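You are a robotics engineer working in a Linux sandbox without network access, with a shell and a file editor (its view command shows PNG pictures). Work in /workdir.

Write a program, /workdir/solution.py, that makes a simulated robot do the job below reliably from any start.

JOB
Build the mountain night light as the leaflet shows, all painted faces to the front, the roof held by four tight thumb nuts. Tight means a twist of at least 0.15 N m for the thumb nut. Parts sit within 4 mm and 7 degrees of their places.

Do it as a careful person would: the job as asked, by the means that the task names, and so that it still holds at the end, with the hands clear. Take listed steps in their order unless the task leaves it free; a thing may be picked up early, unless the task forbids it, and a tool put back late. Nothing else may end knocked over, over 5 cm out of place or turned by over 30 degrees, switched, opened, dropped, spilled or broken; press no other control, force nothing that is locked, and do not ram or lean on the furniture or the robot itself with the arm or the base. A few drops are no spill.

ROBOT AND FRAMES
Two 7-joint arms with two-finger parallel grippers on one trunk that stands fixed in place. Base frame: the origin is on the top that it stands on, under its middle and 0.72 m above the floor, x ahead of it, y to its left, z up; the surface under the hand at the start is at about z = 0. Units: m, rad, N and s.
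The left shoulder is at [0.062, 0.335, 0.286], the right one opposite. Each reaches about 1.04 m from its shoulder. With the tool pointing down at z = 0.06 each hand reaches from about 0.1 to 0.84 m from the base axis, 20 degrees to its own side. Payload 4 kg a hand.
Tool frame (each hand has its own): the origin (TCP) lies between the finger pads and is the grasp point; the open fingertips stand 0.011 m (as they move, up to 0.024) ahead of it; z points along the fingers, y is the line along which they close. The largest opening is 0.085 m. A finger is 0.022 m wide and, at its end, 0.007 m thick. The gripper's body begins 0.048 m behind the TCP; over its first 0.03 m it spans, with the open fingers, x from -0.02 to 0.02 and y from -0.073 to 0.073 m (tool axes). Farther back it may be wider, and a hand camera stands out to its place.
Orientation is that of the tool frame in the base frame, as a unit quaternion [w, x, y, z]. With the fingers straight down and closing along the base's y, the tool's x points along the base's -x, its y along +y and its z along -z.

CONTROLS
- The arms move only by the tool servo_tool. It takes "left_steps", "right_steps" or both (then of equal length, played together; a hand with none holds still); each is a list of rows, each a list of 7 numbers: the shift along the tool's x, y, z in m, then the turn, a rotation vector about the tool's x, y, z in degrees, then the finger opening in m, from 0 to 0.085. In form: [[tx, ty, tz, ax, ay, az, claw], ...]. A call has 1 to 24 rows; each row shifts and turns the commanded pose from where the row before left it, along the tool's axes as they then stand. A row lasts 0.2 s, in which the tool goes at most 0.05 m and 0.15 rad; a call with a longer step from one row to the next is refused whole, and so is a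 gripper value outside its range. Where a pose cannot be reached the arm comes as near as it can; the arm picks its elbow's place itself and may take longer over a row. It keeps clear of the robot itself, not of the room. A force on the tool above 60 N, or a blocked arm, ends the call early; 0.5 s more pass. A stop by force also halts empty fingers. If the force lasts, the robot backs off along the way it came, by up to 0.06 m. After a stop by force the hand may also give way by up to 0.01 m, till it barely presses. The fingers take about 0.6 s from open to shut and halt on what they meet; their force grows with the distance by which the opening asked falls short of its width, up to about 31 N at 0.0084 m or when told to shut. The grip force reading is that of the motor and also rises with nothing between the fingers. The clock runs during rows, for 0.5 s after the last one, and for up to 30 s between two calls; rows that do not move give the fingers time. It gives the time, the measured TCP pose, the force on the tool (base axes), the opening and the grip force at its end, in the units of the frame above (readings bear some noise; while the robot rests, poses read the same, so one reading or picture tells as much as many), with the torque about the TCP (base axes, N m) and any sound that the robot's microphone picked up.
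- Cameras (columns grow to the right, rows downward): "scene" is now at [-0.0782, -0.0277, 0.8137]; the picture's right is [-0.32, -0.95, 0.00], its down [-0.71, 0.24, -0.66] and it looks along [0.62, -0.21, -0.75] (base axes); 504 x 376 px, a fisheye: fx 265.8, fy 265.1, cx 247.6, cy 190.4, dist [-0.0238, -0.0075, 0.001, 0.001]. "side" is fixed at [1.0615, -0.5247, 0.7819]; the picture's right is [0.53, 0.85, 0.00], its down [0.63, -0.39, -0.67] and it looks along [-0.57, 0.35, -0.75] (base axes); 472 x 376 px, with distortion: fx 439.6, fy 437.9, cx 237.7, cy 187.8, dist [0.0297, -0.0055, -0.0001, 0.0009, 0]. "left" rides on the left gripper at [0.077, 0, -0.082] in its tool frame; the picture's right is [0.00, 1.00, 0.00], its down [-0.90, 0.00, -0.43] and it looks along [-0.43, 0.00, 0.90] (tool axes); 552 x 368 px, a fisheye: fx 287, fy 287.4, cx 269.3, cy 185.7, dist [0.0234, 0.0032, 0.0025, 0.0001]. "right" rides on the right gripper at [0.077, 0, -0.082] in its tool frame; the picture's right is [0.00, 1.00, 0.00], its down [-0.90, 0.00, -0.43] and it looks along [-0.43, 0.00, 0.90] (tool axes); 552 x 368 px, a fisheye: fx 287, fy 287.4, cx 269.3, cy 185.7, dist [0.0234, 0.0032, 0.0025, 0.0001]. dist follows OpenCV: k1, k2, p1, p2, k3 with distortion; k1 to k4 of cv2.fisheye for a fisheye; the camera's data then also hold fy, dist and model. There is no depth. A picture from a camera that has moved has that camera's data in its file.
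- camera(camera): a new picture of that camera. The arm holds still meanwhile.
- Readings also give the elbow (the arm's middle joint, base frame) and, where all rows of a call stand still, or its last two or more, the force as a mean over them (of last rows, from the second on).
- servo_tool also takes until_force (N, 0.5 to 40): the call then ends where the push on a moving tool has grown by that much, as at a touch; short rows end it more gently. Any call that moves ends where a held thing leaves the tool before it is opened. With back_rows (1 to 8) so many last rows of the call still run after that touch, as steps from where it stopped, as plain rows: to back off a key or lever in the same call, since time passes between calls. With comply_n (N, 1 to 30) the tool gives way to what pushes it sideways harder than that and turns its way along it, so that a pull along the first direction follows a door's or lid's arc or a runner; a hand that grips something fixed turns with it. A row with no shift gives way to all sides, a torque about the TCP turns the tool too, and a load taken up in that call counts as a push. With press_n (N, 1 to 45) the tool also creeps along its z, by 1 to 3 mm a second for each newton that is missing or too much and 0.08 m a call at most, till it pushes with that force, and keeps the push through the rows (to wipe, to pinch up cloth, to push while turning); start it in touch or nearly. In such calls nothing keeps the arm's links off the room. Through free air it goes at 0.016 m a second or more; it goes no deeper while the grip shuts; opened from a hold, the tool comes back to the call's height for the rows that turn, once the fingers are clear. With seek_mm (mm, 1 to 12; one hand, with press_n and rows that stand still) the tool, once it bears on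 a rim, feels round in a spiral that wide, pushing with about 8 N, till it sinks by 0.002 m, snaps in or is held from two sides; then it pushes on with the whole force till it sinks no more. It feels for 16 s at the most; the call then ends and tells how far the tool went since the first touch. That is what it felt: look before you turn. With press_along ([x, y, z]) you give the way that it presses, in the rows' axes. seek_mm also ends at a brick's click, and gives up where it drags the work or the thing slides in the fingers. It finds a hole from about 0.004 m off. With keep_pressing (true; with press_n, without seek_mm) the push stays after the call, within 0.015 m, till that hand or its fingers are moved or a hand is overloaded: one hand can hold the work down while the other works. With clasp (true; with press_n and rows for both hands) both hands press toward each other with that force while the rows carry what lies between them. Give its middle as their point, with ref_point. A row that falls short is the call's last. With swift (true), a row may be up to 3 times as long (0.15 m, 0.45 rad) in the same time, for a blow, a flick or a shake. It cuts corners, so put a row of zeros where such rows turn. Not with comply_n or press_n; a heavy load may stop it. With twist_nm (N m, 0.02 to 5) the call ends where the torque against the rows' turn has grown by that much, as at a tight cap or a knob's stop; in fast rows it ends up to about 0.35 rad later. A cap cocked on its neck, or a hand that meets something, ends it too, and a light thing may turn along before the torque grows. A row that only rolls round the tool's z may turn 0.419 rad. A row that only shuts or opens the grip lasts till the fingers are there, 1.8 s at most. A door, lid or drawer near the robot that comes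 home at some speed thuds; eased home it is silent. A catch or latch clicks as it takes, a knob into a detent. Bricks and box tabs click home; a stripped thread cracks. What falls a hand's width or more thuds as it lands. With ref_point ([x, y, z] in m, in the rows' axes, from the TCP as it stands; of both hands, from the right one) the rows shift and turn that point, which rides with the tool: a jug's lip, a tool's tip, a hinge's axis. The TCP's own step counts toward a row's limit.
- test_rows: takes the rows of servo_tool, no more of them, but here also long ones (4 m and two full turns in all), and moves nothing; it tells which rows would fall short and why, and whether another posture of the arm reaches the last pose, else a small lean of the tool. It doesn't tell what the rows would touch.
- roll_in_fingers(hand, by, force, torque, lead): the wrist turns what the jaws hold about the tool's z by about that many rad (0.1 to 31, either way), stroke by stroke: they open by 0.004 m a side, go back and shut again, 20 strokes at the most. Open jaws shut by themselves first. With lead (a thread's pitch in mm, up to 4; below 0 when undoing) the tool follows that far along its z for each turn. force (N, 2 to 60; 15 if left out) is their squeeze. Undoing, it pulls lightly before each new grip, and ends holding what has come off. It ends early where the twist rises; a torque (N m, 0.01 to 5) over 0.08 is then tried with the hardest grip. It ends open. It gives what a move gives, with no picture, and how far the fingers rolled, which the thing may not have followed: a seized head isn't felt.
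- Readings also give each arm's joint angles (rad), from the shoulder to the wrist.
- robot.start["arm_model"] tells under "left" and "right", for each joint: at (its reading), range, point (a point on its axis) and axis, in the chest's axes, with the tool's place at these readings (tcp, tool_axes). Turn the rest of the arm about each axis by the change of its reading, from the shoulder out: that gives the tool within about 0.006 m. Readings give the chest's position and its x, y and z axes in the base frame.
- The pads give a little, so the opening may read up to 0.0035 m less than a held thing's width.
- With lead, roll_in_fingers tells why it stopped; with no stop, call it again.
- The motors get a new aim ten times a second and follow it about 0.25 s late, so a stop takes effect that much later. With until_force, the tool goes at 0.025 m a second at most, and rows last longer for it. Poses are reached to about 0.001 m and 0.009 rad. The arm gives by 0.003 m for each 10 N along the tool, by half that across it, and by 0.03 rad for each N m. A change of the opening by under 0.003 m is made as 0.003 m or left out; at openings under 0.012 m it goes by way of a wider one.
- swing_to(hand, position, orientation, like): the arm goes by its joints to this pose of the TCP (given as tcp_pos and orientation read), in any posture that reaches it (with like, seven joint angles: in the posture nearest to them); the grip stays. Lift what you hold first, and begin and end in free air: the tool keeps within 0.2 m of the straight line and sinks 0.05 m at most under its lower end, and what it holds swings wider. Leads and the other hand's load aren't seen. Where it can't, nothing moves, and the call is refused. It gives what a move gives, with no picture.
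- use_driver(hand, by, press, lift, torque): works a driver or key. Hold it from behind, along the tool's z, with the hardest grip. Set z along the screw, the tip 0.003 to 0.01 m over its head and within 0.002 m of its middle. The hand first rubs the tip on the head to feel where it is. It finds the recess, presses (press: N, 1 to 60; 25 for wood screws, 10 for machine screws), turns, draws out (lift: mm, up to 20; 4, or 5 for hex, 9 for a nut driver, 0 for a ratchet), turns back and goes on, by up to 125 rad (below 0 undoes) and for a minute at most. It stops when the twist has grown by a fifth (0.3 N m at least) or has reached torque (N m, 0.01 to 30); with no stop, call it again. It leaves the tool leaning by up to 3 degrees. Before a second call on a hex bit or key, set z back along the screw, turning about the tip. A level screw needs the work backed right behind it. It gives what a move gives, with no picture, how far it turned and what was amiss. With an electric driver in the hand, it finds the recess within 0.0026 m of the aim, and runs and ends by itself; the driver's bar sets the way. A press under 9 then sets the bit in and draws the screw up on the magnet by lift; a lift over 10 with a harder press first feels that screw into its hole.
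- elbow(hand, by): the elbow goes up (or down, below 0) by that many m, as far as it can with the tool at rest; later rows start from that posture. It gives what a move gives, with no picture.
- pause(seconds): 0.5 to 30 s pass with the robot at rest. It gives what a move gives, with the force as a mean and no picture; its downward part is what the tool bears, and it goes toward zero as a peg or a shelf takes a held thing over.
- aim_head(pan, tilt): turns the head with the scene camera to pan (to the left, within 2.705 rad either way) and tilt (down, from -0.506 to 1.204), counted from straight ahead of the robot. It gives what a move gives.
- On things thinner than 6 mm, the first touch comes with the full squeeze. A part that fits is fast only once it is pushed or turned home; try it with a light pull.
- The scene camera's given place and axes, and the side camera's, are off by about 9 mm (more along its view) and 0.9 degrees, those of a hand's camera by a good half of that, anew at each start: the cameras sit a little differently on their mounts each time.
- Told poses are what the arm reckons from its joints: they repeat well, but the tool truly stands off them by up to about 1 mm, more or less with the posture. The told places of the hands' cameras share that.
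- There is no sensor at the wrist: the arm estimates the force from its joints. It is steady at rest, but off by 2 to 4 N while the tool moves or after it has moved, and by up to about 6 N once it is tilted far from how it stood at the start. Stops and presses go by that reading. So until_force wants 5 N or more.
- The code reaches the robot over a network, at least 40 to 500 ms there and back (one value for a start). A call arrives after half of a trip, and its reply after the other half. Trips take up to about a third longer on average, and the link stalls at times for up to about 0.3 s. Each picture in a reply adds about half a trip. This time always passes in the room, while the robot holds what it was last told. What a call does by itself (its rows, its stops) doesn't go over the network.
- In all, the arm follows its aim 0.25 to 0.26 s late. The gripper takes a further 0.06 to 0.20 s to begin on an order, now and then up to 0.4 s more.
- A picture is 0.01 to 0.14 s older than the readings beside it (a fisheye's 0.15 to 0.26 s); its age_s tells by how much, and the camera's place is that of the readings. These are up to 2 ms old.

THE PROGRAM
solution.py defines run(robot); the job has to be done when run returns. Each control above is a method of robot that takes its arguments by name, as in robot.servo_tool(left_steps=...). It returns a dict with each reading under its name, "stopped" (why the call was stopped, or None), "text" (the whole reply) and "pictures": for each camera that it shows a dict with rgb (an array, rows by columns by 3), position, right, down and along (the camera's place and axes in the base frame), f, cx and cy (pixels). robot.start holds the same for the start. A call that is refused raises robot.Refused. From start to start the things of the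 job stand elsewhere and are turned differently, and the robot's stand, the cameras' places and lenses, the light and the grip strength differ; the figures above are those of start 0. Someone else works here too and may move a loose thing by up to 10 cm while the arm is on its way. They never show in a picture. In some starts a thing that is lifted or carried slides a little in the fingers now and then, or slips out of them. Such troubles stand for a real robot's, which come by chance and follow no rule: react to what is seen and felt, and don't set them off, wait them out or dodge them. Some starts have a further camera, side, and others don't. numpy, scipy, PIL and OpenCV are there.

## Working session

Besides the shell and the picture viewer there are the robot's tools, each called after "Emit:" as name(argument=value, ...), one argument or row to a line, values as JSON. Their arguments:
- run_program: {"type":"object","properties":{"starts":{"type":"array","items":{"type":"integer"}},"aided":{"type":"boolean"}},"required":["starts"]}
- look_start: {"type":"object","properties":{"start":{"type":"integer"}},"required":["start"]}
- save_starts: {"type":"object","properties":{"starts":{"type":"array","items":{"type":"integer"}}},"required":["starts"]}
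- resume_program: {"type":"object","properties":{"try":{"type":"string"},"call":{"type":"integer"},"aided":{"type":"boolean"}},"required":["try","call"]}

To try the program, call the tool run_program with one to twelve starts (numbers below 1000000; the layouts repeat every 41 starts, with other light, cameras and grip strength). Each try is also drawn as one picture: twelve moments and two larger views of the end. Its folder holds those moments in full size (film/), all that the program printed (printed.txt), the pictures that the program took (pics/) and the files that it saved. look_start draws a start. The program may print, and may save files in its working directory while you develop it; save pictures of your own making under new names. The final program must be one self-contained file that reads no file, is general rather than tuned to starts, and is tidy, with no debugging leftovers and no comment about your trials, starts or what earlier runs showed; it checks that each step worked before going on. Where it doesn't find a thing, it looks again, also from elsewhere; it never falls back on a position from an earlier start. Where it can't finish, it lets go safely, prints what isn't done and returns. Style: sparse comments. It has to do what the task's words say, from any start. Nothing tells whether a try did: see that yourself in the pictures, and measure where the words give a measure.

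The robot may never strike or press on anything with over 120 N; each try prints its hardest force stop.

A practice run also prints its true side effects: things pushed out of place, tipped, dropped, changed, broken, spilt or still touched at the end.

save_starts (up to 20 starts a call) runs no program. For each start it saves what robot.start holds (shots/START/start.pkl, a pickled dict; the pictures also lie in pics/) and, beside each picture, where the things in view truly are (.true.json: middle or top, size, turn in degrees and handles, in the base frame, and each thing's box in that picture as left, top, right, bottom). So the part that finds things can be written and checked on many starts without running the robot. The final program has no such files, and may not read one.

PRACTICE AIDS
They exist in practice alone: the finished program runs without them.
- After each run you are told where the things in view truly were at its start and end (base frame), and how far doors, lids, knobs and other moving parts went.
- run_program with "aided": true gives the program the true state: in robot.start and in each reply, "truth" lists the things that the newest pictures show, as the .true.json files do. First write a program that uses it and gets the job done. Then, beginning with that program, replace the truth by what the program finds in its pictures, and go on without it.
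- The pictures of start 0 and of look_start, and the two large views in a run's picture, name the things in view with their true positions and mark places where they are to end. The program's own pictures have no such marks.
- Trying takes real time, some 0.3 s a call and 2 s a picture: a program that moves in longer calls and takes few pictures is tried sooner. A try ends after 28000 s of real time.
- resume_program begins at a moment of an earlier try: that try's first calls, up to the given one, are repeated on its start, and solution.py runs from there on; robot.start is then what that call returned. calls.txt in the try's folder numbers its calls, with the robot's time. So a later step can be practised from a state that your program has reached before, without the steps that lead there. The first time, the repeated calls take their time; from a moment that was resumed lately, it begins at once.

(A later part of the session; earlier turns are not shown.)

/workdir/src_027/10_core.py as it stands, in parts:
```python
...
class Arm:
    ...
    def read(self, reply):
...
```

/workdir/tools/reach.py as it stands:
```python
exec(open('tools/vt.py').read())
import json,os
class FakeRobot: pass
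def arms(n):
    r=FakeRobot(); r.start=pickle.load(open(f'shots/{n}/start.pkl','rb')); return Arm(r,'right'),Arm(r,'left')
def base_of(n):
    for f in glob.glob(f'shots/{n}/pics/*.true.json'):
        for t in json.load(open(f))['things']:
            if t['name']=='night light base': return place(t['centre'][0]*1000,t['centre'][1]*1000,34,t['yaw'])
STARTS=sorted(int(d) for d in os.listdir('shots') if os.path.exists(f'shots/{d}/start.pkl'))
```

```bash
cd /workdir; cat tools/fake.py; cat tools/kin.py
```

```text
"""kinematics-only dry run: python3 tools/fake.py [starts]"""
exec(open('tools/reach.py').read()); exec(open('tools/kin.py').read())
def log(*a):
    if a[0]=='TROUBLE': print(*a)
LIM=np.array(M['left']['range'])
class Fake:
    class Refused(Exception): pass
    def __init__(s,n):
        s.start=pickle.load(open(f'shots/{n}/start.pkl','rb')); s.B=base_of(n); s.t=0; s.step=''; s.notes={}; s.thing=dict(left=0,right=0)
        s.q={k:np.array(s.start[k+'_joint angles']) for k in ('left','right')}; s.cmd={k:Pose(*fk(k,s.q[k])[:2]) for k in s.q}; s.w={k:.085 for k in s.q}
        for k in s.q: s.cmd[k].R=Rotation.from_matrix(s.cmd[k].R).as_matrix()
        s.start.update(s.reply())
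    def note(s,k,v): s.notes[k]=max(s.notes.get(k,(-1e9,)),(round(v),s.step))
    def ik(s,k):
        q=s.q[k]
        for _ in range(12):
            t,R,J,P=fk(k,q); e=np.r_[s.cmd[k].p-t,rotvec(s.cmd[k].R@R.T)]
            if abs(e).max()<3e-4: break
            free=np.ones(7)
            for _ in range(2):
                Jf=J*free; d=Jf.T@np.linalg.solve(Jf@Jf.T+1e-4*np.eye(6),e); free=free*((q+d>=LIM[:,0])&(q+d<=LIM[:,1]))
            q=np.clip(q+d,*LIM.T)
        s.note('jump',np.degrees(abs(q-s.q[k]).max())); s.q[k]=q
        s.note('swivel',abs(swivel(k,q))); s.note('j6',np.degrees(abs(q[5]))); s.note('-j6',-np.degrees(abs(q[5]))); s.note('-j2',-np.degrees(q[1]))
        if q[1]<0: s.notes.setdefault('flip',(k,s.step))
        return abs(e).max()>3e-3
    def reply(s,text=''):
        r=dict(t=s.t,stopped=None,text=text)
        for k in s.q:
            t,R,_,_=fk(k,s.q[k]); x,y,z,w=Rotation.from_matrix(R).as_quat()
            r.update({k+'_tcp_pos':t,k+'_orientation':[w,x,y,z],k+'_wrist_force':[0,0,0],k+'_torque':[0,0,.4*(s.w[k]==0)],k+'_grasp_force':30,k+'_joint angles':s.q[k],k+'_gripper_width':max(s.w[k],s.thing[k]*MM)})
        return r
    def servo_tool(s,**o):
        bad=False; s.t+=.7
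        for k in s.q:
            rows=o.get(k+'_steps',[]); assert len(rows)<=24
            for r in rows:
                assert np.linalg.norm(r[:3])<=.05 and np.linalg.norm(r[3:6])<=(24 if r[3]==r[4]==0 else 8.59) and 0<=r[6]<=.085,r
                s.cmd[k]=s.cmd[k]*nudge([*np.array(r[:3])/MM,*r[3:6]]); s.w[k]=r[6]; bad|=s.ik(k); s.t+=.2
        if s.step==os.environ.get('STEP'): k=[k for k in s.q if k+'_steps' in o][0]; print(k,len(o[k+'_steps']),show(s.cmd[k]).round(),np.degrees(s.q[k]).round(),round(swivel(k,s.q[k])),'BAD'*int(bad))
        if bad: s.notes.setdefault('SHORT',[]).append(s.step)
        return s.reply('out of reach' if bad else '')
    def pause(s,seconds): s.t+=seconds+.2; return s.reply()
    def swing_to(s,hand,like,**k): s.q[hand]=np.array(like); s.notes.setdefault('unflip',[]).append(s.step); return s.reply()
    def elbow(s,hand,by):
        for _ in range(100):
            q=s.q[hand]; n=np.linalg.svd(fk(hand,q)[2])[2][-1]*.04; a=abs(swivel(hand,q))
            if a<8: break
            s.q[hand]=np.clip(q+n if abs(swivel(hand,q+n))<a else q-n,*LIM.T); s.ik(hand)
        return s.reply()
class Dummy: share=1.0; expected=np.array([500])
def look(arm): arm.read(arm.robot.pause(seconds=.5)); return Dummy()
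Arm.look=look
def Fit(shots,model,guess,*a,**k): d=Dummy(); d.pose=guess; return d
def fit_in_hand(part,hold,*a,**k): return hold
SPOT={'panel rack':[(-240,-6.7)],'figure rack':[(2,-127)],'light bar':[(0,115)],'pillar':[(x,-57) for x in (150,198,246,294)],'roof':[(220,57)],'nut':[(117,-102),(190,-120),(246,-120),(320,-126)]}
def search(b,t,*a): t.spots=[(b.base.pose*place(*p)).at_height(t.top*MM) for p in SPOT[t.name]]
Builder.search=search
Builder.refit=lambda *a:True
Builder.dev_save=lambda *a,**k:None
Builder.dev_taken=lambda b: INSPECT and b.arm.part in b.sheets and b.inspect()
_grasp=Arm.grasp
def grasp(a,w,*r): a.robot.thing[a.side]=w; _grasp(a,w,*r)
Arm.grasp=grasp
def lower(b,home,rim,rest): b.arm.feel(home.raised(rest),5); return True
Builder.lower=lower
INSPECT=os.environ.get('INSPECT')
Builder.stroke=lambda b,top,f=Builder.stroke:(b.arm.move(top),f(b,top))[1]
def dry(n):
    global candidates,calibrate
    r=Fake(n); candidates=lambda *a,**k:[(1,r.B)]; calibrate=lambda *a:(Pose(),r.B,0); b=Builder(r)
    for name,step,*a in b.steps():
        r.step=name
        try:
            b.attempt(step,*a)
        except Trouble as e: r.notes['TROUBLE']=(name,str(e)); break
    print(n,round(r.B.yaw),b.arm.side,round(r.t),r.notes,flush=True)
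if __name__=='__main__':
    for n in map(int,sys.argv[1:]): dry(n)
import pickle,re,ast,glob,numpy as np
from scipy.spatial.transform import Rotation as Ro
np.set_printoptions(suppress=True,precision=3,linewidth=170)
S=pickle.load(open('/workdir/shots/0/start.pkl','rb')); M=S['arm_model']; CH=np.array(S['chest position'])
def fk(side,q):
    m=M[side]; R=np.eye(3); p=np.zeros(3); ax=[]; pt=[]
    for i in range(7):
        a=np.array(m['axis'][i]); a=a/np.linalg.norm(a); c=np.array(m['point'][i])
        ax.append(R@a); pt.append(R@c+p)
        r=Ro.from_rotvec(a*(q[i]-m['at'][i])).as_matrix()
        p=p+R@(c-r@c); R=R@r
    t=R@np.array(m['tcp'])+p
    J=np.array([np.r_[np.cross(a,t-c),a] for a,c in zip(ax,pt)]).T
    return t+CH,R@np.array(m['tool_axes']).T,J,np.array(pt)+CH
def rows(run):
    out=[]; side='right'
    for l in open(f'/workdir/runs/{run}/trace.txt'):
        if l.startswith('    ') or 'servo_tool' not in l: continue
        side='left' if 'left_steps' in l else 'right'
        m=re.findall(r'\[[-\d., e]+\]',l)
        out.append((int(l.split()[0]),side,np.array(ast.literal_eval(m[0])),np.array(ast.literal_eval(m[3])),int(re.search(r"steps': (\d+)",l)[1])))
    return out
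def swivel(side,q):
    t,R,J,P=fk(side,q); s,e,w=P[1],P[3],P[5]; u=(w-s)/np.linalg.norm(w-s)
    up=np.array([0,0,1.])-u*u[2]; up/=np.linalg.norm(up); left=np.cross(up,u); d=e-s
    return np.degrees(np.arctan2(d@left,d@up))
```

```bash
cd /workdir; cat tools/tr.sh; python3 - <<'E'
exec(open('tools/kin.py').read())
for s in ('left','right'):
    print(s); print(np.array(M[s]['range']).T); print(np.array(M[s]['axis'])); print(np.array(M[s]['point'])); print(M[s]['at'])
E
grep -n "TROUBLE" runs/027_start69/log.txt | head -6 | cut -c1-250;  grep -n "TROUBLE" runs/027_start70/log.txt | head -12| cut -c1-250; grep -n "TROUBLE\|FAILED" runs/027_start72/log.txt | head -30| cut -c1-200
```

```text
#!/bin/bash
# tr.sh run first last : compact trace lines
awk -v a=$2 -v b=$3 '$1+0>=a && $1+0<=b' /workdir/runs/$1/trace.txt | sed "s/servo_tool //; s/'//g; s/_steps//; s/, /,/g" | cut -c1-${4:-260}
left
[[-3.054 -2.199 -3.054  0.035 -3.054 -2.042 -3.054]
 [ 3.054  2.199  3.054  2.531  3.054  2.042  3.054]]
[[ 0.     0.    -1.   ]
 [ 0.337  0.942  0.   ]
 [ 0.371 -0.133  0.919]
 [ 0.604  0.786 -0.131]
 [ 0.763 -0.618 -0.188]
 [ 0.629  0.777 -0.002]
 [-0.001 -0.002 -1.   ]]
[[ 0.06   0.33  -0.128]
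 [ 0.062  0.335  0.   ]
 [ 0.142  0.313  0.193]
 [ 0.216  0.28   0.388]
 [ 0.372  0.146  0.349]
 [ 0.452  0.081  0.329]
 [ 0.452  0.08   0.162]]
[0.34331, 0.40544, -0.33755, 1.37654, 0.1316, 1.38125, 2.46091]
right
[[-3.054 -2.199 -3.054  0.035 -3.054 -2.042 -3.054]
 [ 3.054  2.199  3.054  2.531  3.054  2.042  3.054]]
[[ 0.     0.     1.   ]
 [-0.603  0.798  0.   ]
 [-0.353 -0.267 -0.897]
 [ 0.401  0.823 -0.403]
 [-0.826  0.515  0.23 ]
 [ 0.529  0.849 -0.   ]
 [ 0.     0.     1.   ]]
[[ 0.06  -0.33  -0.128]
 [ 0.063 -0.334  0.   ]
 [ 0.141 -0.283  0.189]
 [ 0.218 -0.222  0.375]
 [ 0.393 -0.324  0.324]
 [ 0.48  -0.378  0.3  ]
 [ 0.48  -0.378  0.133]]
[0.64752, 0.45815, 1.14337, 1.62298, -0.42621, 1.33902, -2.58413]
41:[65 130s] TROUBLE dropped on purpose
48:[96 212s] TROUBLE a pose is out of reach
50:[100 216s] TROUBLE a pose is out of reach
52:[104 220s] TROUBLE a pose is out of reach
54:[108 223s] TROUBLE a pose is out of reach
56:[112 227s] TROUBLE a pose is out of reach
50:[88 195s] TROUBLE dropped on purpose
77:[194 430s] TROUBLE dropped on purpose
88:[246 560s] TROUBLE a pose is out of reach
90:[251 569s] TROUBLE a pose is out of reach
92:[255 574s] TROUBLE a pose is out of reach
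94:[259 580s] TROUBLE a pose is out of reach
96:[263 585s] TROUBLE a pose is out of reach
98:[267 590s] TROUBLE a pose is out of reach
100:[271 595s] TROUBLE a pose is out of reach
104:[276 602s] TROUBLE a pose is out of reach
106:[280 608s] TROUBLE a pose is out of reach
108:[284 614s] TROUBLE a pose is out of reach
48:[83 157s] TROUBLE dropped on purpose
56:[115 220s] TROUBLE the hand cannot get at it
64:[147 285s] TROUBLE the hand cannot get at it
84:[233 448s] TROUBLE dropped on purpose
93:[271 529s] TROUBLE the fingers did not close on it
99:[301 579s] TROUBLE the hand cannot get at it
105:[328 631s] TROUBLE the hand cannot get at it
111:[355 684s] TROUBLE the hand cannot get at it
117:[382 736s] TROUBLE the hand cannot get at it
123:[409 788s] TROUBLE the hand cannot get at it
129:[436 841s] TROUBLE the hand cannot get at it
131:[439 859s] FAILED the hand cannot get at it
137:[450 873s] TROUBLE dropped on purpose
155:[519 992s] TROUBLE dropped on purpose
193:[655 1213s] TROUBLE dropped on purpose
200:[685 1276s] TROUBLE a pose is out of reach
202:[689 1280s] TROUBLE a pose is out of reach
204:[693 1283s] TROUBLE a pose is out of reach
206:[697 1287s] TROUBLE a pose is out of reach
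208:[701 1290s] TROUBLE a pose is out of reach
210:[705 1294s] TROUBLE a pose is out of reach
212:[709 1297s] TROUBLE a pose is out of reach
214:[712 1300s] FAILED a pose is out of reach
216:[713 1300s] TROUBLE a pose is out of reach
218:[717 1304s] TROUBLE a pose is out of reach
220:[721 1307s] TROUBLE a pose is out of reach
222:[725 1311s] TROUBLE a pose is out of reach
240:[827 1530s] TROUBLE the fingers did not close on it
255:[919 1713s] TROUBLE the left screen is not in sight
257:[922 1731s] FAILED the left screen is not in sight
```

```bash
cd /workdir; tools/tr.sh 027_start69 93 100 520; echo; tools/tr.sh 027_start70 244 253 520; echo; tools/tr.sh 027_start72 683 689 520; sed -n 222,257p runs/027_start72/log.txt | cut -c1-170
```

```text
93 196.3 {right: 7} [0.3811,-0.5601,0.3993] [-1.3,0.4,-0.2] [0.11,-0.18,0.01] 0.0849 0.1 [-2.965,-0.422,-1.787,1.319,-0.415,1.714,-0.304] None ["right joints allow a turn about the tools z of: [3.142,-3.491]"]
94 205.3 swing_to {hand: right,position: [0.38,-0.56,0.4],orientation: [4.6906693763513654e-17,0.7660444431189781,-0.6427876096865393,-3.9359389436709925e-17],like: [0.17659265358979326,0.42200000000000015,1.3545926535897932,1.319,-0.41500000000000004,1.7140000000000004,-0.3039999999999998]} [0.3799,-0.5603,0.3994] [-0.8,1.0,1.0] [-0.03,-0.11,0.02] 0.0849 0.1 [0.265,0.34,1.307,1.375,-0.33,1.669,-0.405] None []
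95 209.7 {left: 18} [0.4501,-0.136,0.358] [-0.7,0.8,-1.1] [-0.14,-0.12,0.12] 0.0853 0.0 [0.995,0.831,0.545,0.456,-0.412,1.904,-0.782] None ["left joints allow a turn about the tools z of: [4.014,-2.269]"]
96 211.7 {left: 10} [0.2762,-0.2714,0.2249] [-1.5,1.2,-3.0] [-0.23,-0.29,0.11] 0.0139 0.1 [1.557,0.855,0.641,0.922,-0.316,1.379,-1.115] None [left hand out of reach,approached as far as the arm can: row 7 (row 7: the arm would meet the other arm; short by 0.012 m and 0.0 rad),"left joints allow a turn about the tools z of: [3.665,-0.524]"]
97 212.5 {right: 1} [0.3798,-0.5606,0.4004] [-0.5,0.8,0.7] [-0.06,-0.02,0.06] 0.0849 0.1 [0.262,0.339,1.304,1.374,-0.328,1.67,-0.398] None ["right joints allow a turn about the tools z of: [0.0,-3.665]"]
98 213.8 {left: 3} [0.2764,-0.2705,0.2556] [-2.2,-1.3,0.7] [0.27,-0.22,-0.03] 0.0139 0.1 [1.539,0.838,0.639,0.848,-0.307,1.461,-1.122] None ["left joints allow a turn about the tools z of: [4.538,-2.094]"]
99 215.7 elbow {hand: left,by: 0.2} [0.276,-0.2707,0.2551] [-2.2,-0.5,-1.7] [-0.11,-0.33,0.07] 0.0139 0.0 [1.356,0.798,0.133,0.838,0.075,1.435,-1.311] None [left hand out of reach,approached as far as the arm can: row 1]
100 216.5 {left: 24} [0.2766,-0.2708,0.2734] [-4.0,-0.7,-2.6] [0.03,-0.54,0.52] 0.0139 0.0 [1.354,0.796,0.134,0.784,0.072,1.491,-1.302] None [left hand out of reach,approached as far as the arm can: row 1 (row 1: the arm would meet the other arm; short by 0.019 m and 0.0 rad),"left joints allow a turn about the tools z of: [4.712,-1.047]"]

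244 553.4 {right: 3} [0.4469,-0.1416,0.4025] [-0.6,1.9,-1.1] [-0.35,0.07,-0.07] 0.0099 0.1 [-0.269,0.391,0.035,1.906,-1.243,1.642,-0.677] None ["right joints allow a turn about the tools z of: [2.269,-3.84]"]
245 556.6 {right: 11} [0.3809,-0.5599,0.3998] [-0.3,-0.1,0.5] [-0.05,0.14,-0.02] 0.0099 0.1 [-0.394,0.197,0.304,1.344,-0.063,1.618,-0.707] None ["right joints allow a turn about the tools z of: [2.443,-3.84]"]
246 560.2 {left: 13} [0.4486,-0.0269,0.255] [0.8,-0.1,1.2] [0.16,0.07,-0.01] 0.0041 30.2 [3.061,-0.993,1.667,1.302,0.695,1.475,1.552] None [left hand out of reach,approached as far as the arm can: row 11 (row 11: joint 1 at its end (1 is at the shoulder); short by 0.006 m and 0.052 rad),"left joints allow a turn about the tools z of: [1.571,-4.538]"]
247 561.4 {right: 1} [0.3798,-0.5598,0.3997] [0.1,-0.6,0.3] [0.16,0.1,-0.09] 0.0099 0.0 [-0.386,0.187,0.3,1.36,-0.049,1.6,-0.709] None ["right joints allow a turn about the tools z of: [2.443,-3.84]"]
248 563.0 {left: 3} [0.4502,-0.0253,0.2755] [0.8,0.3,0.7] [-0.08,0.13,0.13] 0.0041 29.5 [3.058,-0.935,1.71,1.271,0.621,1.477,1.602] None [left hand out of reach,approached as far as the arm can: row 3 (row 3: joint 1 at its end (1 is at the shoulder); short by 0.01 m and 0.017 rad),"left joints allow a turn about the tools z of: [1.571,-4.712]"]
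249 564.5 elbow {hand: left,by: 0.2} [0.4502,-0.0253,0.2753] [0.9,0.3,0.7] [-0.08,0.14,0.13] 0.0041 30.1 [3.058,-0.937,1.71,1.271,0.623,1.477,1.602] None [left hand out of reach,approached as far as the arm can: row 1]
250 567.8 {left: 24} [0.4688,-0.0334,0.2571] [-0.1,0.3,0.6] [-0.09,-0.03,0.1] 0.0041 29.9 [3.061,-0.892,1.63,1.511,0.981,1.328,0.063] None [left hand out of reach,approached as far as the arm can: row 11 (row 11: joint 1 at its end (1 is at the shoulder); short by 0.003 m and 0.122 rad),"left joints allow a turn about the tools z of: [2.967,-3.142]"]
251 568.9 {left: 3} [0.4678,-0.0327,0.2561] [-0.5,0.4,0.3] [-0.03,-0.1,0.1] 0.0041 30.4 [3.063,-0.916,1.597,1.515,1.014,1.356,-0.023] None [left hand out of reach,approached as far as the arm can: row 1 (row 1: joint 1 at its end (1 is at the shoulder); short by 0.002 m and 0.07 rad),"left joints allow a turn about the tools z of: [3.142,-2.967]"]
252 570.1 {right: 1} [0.3798,-0.5596,0.401] [-0.5,-0.3,-0.3] [0.09,0.06,0.01] 0.0099 0.0 [-0.386,0.187,0.302,1.356,-0.049,1.606,-0.717] None ["right joints allow a turn about the tools z of: [2.443,-3.84]"]
253 572.0 {left: 3} [0.47,-0.0322,0.2871] [-0.1,0.3,-0.2] [0.06,-0.1,0.05] 0.0041 30.2 [3.06,-0.803,1.686,1.456,0.869,1.321,0.077] None ["left joints allow a turn about the tools z of: [0.0,0.0]"]

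683 1269.5 {left: 20} [0.3801,0.5606,0.4005] [0.1,-1.0,1.1] [-0.04,-0.06,-0.05] 0.0849 0.0 [0.202,0.295,1.173,1.37,-0.276,1.651,-0.464] None ["left joints allow a turn about the tools z of: [3.665,-3.142]"]
684 1274.0 {right: 16} [0.4435,-0.0035,0.3586] [1.4,-1.0,-1.3] [0.11,0.06,-0.22] 0.0853 0.1 [0.7,0.468,-0.002,1.08,-0.002,1.593,-0.014] None ["right joints allow a turn about the tools z of: [3.316,-3.316]"]
685 1275.9 {right: 9} [0.3548,0.0,0.2595] [-1.6,-2.3,0.5] [0.34,-0.3,-0.04] 0.0139 0.0 [0.888,0.864,0.035,0.878,0.042,2.051,-0.264] None [right hand out of reach,approached as far as the arm can: row 6 (row 6: joint 6 at its end (1 is at the shoulder); short by 0.025 m and 0.122 rad),"right joints allow a turn about the tools z of: [2.967,-3.316]"]
686 1276.7 {left: 1} [0.38,0.5589,0.4001] [0.5,0.0,1.4] [-0.14,-0.01,0.03] 0.0849 0.2 [0.215,0.288,1.173,1.377,-0.267,1.644,-0.473] None ["left joints allow a turn about the tools z of: [3.665,-3.142]"]
687 1278.3 {right: 3} [0.3548,0.0007,0.2615] [-1.4,-3.4,-0.5] [0.55,-0.37,-0.3] 0.0139 0.1 [0.904,0.862,0.073,0.874,0.021,2.054,-0.248] None [right hand out of reach,approached as far as the arm can: row 1 (row 1: joint 6 at its end (1 is at the shoulder); short by 0.008 m and 0.0 rad),"right joints allow a turn about the tools z of: [2.967,-3.316]"]
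688 1279.2 elbow {hand: right,by: 0.2} [0.3548,0.0007,0.2612] [-1.5,-3.3,-0.6] [0.53,-0.28,-0.3] 0.0139 0.1 [0.904,0.862,0.073,0.874,0.021,2.054,-0.248] None [right hand out of reach,approached as far as the arm can: row 1]
689 1280.0 {right: 18} [0.3546,0.0007,0.2652] [-1.8,-1.0,-1.1] [0.14,-0.15,-0.14] 0.0139 0.0 [0.888,0.85,0.031,0.88,0.044,2.051,-0.267] None [right hand out of reach,approached as far as the arm can: row 1 (row 1: joint 6 at its end (1 is at the shoulder); short by 0.031 m and 0.0 rad),"right joints allow a turn about the tools z of: [2.967,-3.316]"]
[725 1311s] TROUBLE a pose is out of reach
[728 1314s] ==  left screen+4
[733 1325s]   refit panel rack [-0.13 -0.14  0.03  0.02] 0.86 205
[754 1354s]   fallen 0.14 [-35.32 -62.49  44.12 -47.77  85.09 -44.58] 702
[754 1354s]   standing 0.02 [-0.    0.94 -0.07  0.    0.   -9.  ]
[754 1354s]   standing 0.03 [ 0.    0.94 -0.07 -0.    0.   -9.  ]
[775 1402s]   fallen 0.27 [-183.95   -8.93   29.9    76.69  -89.3   -76.7 ] 2426
[775 1402s]   standing 0.05 [-0.    0.94 -0.07  0.    0.   -9.  ]
[775 1402s]   standing 0.06 [ 0.   -0.84 -0.06 -0.    0.    8.  ]
[796 1446s]   fallen 0.2 [  -7.54  154.18   16.12  113.32  -80.37 -116.44] 3277
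[796 1446s]   standing 0.09 [ 0.    0.84 -0.06  0.    0.   -8.  ]
[796 1446s]   standing 0.03 [-0.    0.31 -0.01  0.    0.   -3.  ]
[817 1491s]   fallen 0.22 [ 268.27   50.04   38.03 -106.5   -88.27  106.07] 1457
[817 1491s]   standing 0.01 [-0.   -0.94 -0.07  0.    0.    9.  ]
[817 1491s]   standing 0.03 [ 0.    0.26 -0.01 -0.    0.   -2.5 ]
[817 1491s]   pick up 118 30.35 right False [  58.3     0.     88.16 -180.     90.      0.  ] 4.0 [ 238.35 -181.71  122.35   39.39    0.16  179.32]
[823 1524s]   pinch 1.55 [-0.2 -1.   1.1]
[825 1526s]   gripped [-0.37 -0.06 -0.3   0.1  -0.14  0.06] 0.0 25.2 [ 0.6 -0.8  1.3]
[827 1530s] TROUBLE the fingers did not close on it
[830 1534s] ==  left screen+5
[835 1547s]   refit panel rack [-0.08  0.09  0.1  -0.04] 0.86 205
[856 1579s]   fallen 0.26 [-186.51   -9.45   33.08  -83.92  -87.41   84.05] 1890
[856 1579s]   standing 0.04 [ 0.    0.94 -0.07 -0.    0.   -9.  ]
[856 1579s]   standing 0.07 [ 0.   -0.26 -0.01 -0.    0.    2.5 ]
[877 1625s]   fallen 0.13 [-65.52 -57.59  60.22  76.7   89.32  78.01] 864
[877 1625s]   standing 0.02 [ 0.    0.94 -0.07 -0.    0.   -9.  ]
[877 1625s]   standing 0.03 [ 0.    0.94 -0.07 -0.    0.   -9.  ]
[898 1669s]   fallen 0.19 [-97.09 157.77  10.43 114.33 -80.03  63.11] 3109
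[898 1669s]   standing 0.09 [ 0.    0.84 -0.06 -0.    0.   -8.  ]
[898 1669s]   standing 0.03 [ 0.    0.26 -0.01 -0.    0.   -2.5 ]
[919 1713s]   fallen 0.22 [266.46  50.03  38.34 -87.57 -88.76  87.3 ] 1530
[919 1713s]   standing 0.01 [ 0.   -0.63 -0.03  0.    0.    6.  ]
[919 1713s]   standing 0.03 [ 0.   -0.84 -0.06 -0.    0.    8.  ]
[919 1713s] TROUBLE the left screen is not in sight
[922 1731s] ==  left screen+6
[922 1731s] FAILED the left screen is not in sight
```

```bash
cd /workdir; cat tools/tq.py; python3 tools/tq.py 027 | cut -c1-200 | head -60; grep -n "rng\|random" src/*.py | grep -v dev.py | cut -c1-160
```

```text
import re,sys,glob,numpy as np
A=[]
for f in sorted(glob.glob(f'runs/{sys.argv[1]}_*/log.txt')):
    L=open(f).read().split('\n'); row=[]; out=[]
    for l in L:
        if '== ' in l and 'tight' in l: row=[]; out.append((l.split('nut ')[-1],row))
        if ' twist ' in l: row.append([float(v) for v in re.findall(r'-?\d+\.?\d*',l.split('twist')[1])])
    s=f.split('start')[1].split('/')[0]
    for n,r in out:
        if len(r)<2: continue
        r=np.array(r); d=r[1:,8]-r[0,8]
        print(s,f'{n:4}',f'grip {r[1,7]:.0f} side Tz {d[0]:.2f} lag {r[1,9]-r[0,9]:.2f}',*[f'| Tz {x[8]-r[0,8]:5.2f} drift {np.hypot(x[1],x[2]):.1f} z {x[3]:4.1f} F {np.hypot(x[4],x[5]):.0f} {x[6]:.0f}' for x in r[2:]])
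        if len(r)==4: A.append([d[0]/r[1,7]*30,(r[1,9]-r[0,9])/r[1,7]*30,d[1],d[2]])
print(np.mean(A,0),np.std(A,0))
57 1    grip 39 side Tz 0.16 lag 0.26
57 2    grip 39 side Tz 0.22 lag 0.13
57 3    grip 39 side Tz 0.22 lag 0.17
57 4    grip 38 side Tz 0.15 lag 0.20
58 1    grip 41 side Tz 0.19 lag 0.26
58 2    grip 41 side Tz 0.16 lag 0.24
58 3    grip 41 side Tz 0.07 lag 0.22
58 4    grip 40 side Tz 0.10 lag 0.16
59 1    grip 38 side Tz 0.20 lag 0.22
59 2    grip 38 side Tz 0.28 lag 0.26
59 3    grip 38 side Tz 0.24 lag 0.21
59 4    grip 38 side Tz 0.21 lag 0.23
61 1    grip 40 side Tz 0.27 lag 0.13
61 2    grip 40 side Tz 0.23 lag 0.26
61 3    grip 40 side Tz 0.26 lag 0.19
61 4    grip 39 side Tz 0.25 lag 0.19
62 1    grip 22 side Tz 0.14 lag 0.14 | Tz  0.22 drift 4.3 z -0.5 F 3 38 | Tz  0.24 drift 0.7 z -0.7 F 0 36
62 2    grip 22 side Tz 0.07 lag -0.07 | Tz  0.21 drift 4.4 z -0.7 F 8 35 | Tz  0.21 drift 1.2 z -0.4 F 1 38
62 2+1  grip 21 side Tz 0.07 lag 0.01
62 2+2  grip 22 side Tz 0.00 lag 0.01
62 2+3  grip 22 side Tz 0.13 lag -0.06
62 2+4  grip 22 side Tz 0.08 lag 0.10
62 3    grip 22 side Tz 0.13 lag -0.02 | Tz  0.08 drift 3.6 z -0.4 F 9 35 | Tz  0.25 drift 3.8 z  0.0 F 7 37
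62 4    grip 22 side Tz 0.06 lag 0.12 | Tz  0.19 drift 5.1 z -0.2 F 10 36 | Tz  0.15 drift 2.6 z  0.0 F 4 36
63 1    grip 42 side Tz 0.24 lag 0.19
63 2    grip 42 side Tz 0.22 lag 0.26
63 3    grip 42 side Tz 0.23 lag 0.20
63 4    grip 41 side Tz 0.27 lag 0.19
64 1    grip 27 side Tz 0.16 lag 0.11 | Tz  0.26 drift 3.2 z -0.5 F 6 35 | Tz  0.28 drift 2.6 z -0.4 F 5 36
64 2    grip 27 side Tz 0.13 lag 0.11 | Tz  0.04 drift 2.3 z -0.6 F 5 37 | Tz  0.21 drift 5.7 z -0.4 F 6 37
64 3    grip 27 side Tz 0.07 lag 0.12 | Tz  0.18 drift 4.3 z -0.6 F 6 35 | Tz  0.07 drift 2.6 z -0.1 F 1 38
64 4    grip 27 side Tz -0.03 lag 0.04 | Tz  0.08 drift 2.4 z -0.9 F 2 36 | Tz  0.18 drift 2.5 z -0.3 F 3 36
64 4+1  grip 26 side Tz 0.18 lag 0.17
66 1    grip 20 side Tz 0.06 lag 0.05 | Tz  0.23 drift 2.8 z -0.8 F 4 38 | Tz  0.20 drift 1.0 z -0.6 F 2 37
66 2    grip 20 side Tz 0.09 lag 0.10 | Tz  0.22 drift 4.9 z -0.2 F 8 35 | Tz  0.13 drift 2.6 z -0.3 F 3 37
66 3    grip 20 side Tz 0.07 lag 0.11 | Tz  0.25 drift 4.9 z -0.6 F 9 37 | Tz  0.21 drift 3.7 z -0.5 F 6 37
66 4    grip 20 side Tz 0.03 lag 0.14 | Tz  0.14 drift 5.2 z -0.1 F 8 36 | Tz  0.12 drift 3.2 z -0.4 F 4 36
67 1    grip 44 side Tz 0.24 lag 0.27
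67 2    grip 43 side Tz 0.28 lag 0.18
67 3    grip 43 side Tz 0.25 lag 0.31
67 4    grip 42 side Tz 0.25 lag 0.26
[0.10774596 0.10512624 0.175      0.1875    ] [0.06110755 0.08764076 0.0700595  0.05775307]
src/25_stray.py:102:        self.tensors, self.depths, self.random = [], [], np.random.default_rng(0)
src/25_stray.py:158:        random = self.random
src/25_stray.py:159:        angles = np.c_[random.normal(origin.yaw, 10, count), random.choice([0, 90, 90, 180], count),
src/25_stray.py:160:                       random.uniform(0, 360, count) * random.integers(2, size=count)]
src/25_stray.py:162:        p = origin(random.normal(0, [20 * MM, 25 * MM, 0], (count, 3))) - R @ self.points.mean(0)
src/25_stray.py:168:        random = self.random
src/25_stray.py:169:        first, second = random.choice(len(cloud), (2, count), p=odds / odds.sum())
src/25_stray.py:170:        on = random.integers(len(self.points), size=count)
src/25_stray.py:171:        signs = random.choice([-1, 1], (2, count, 1))
src/25_stray.py:175:        across = np.choose(random.integers(4, size=(count, 1)), planes) + random.normal(0, 0.05, (count, 3))
src/25_stray.py:190:            noise = self.random.normal(0, stride * MM, (len(p), 6)) * (np.arange(len(p)) % brood > 0)[:, None]
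```

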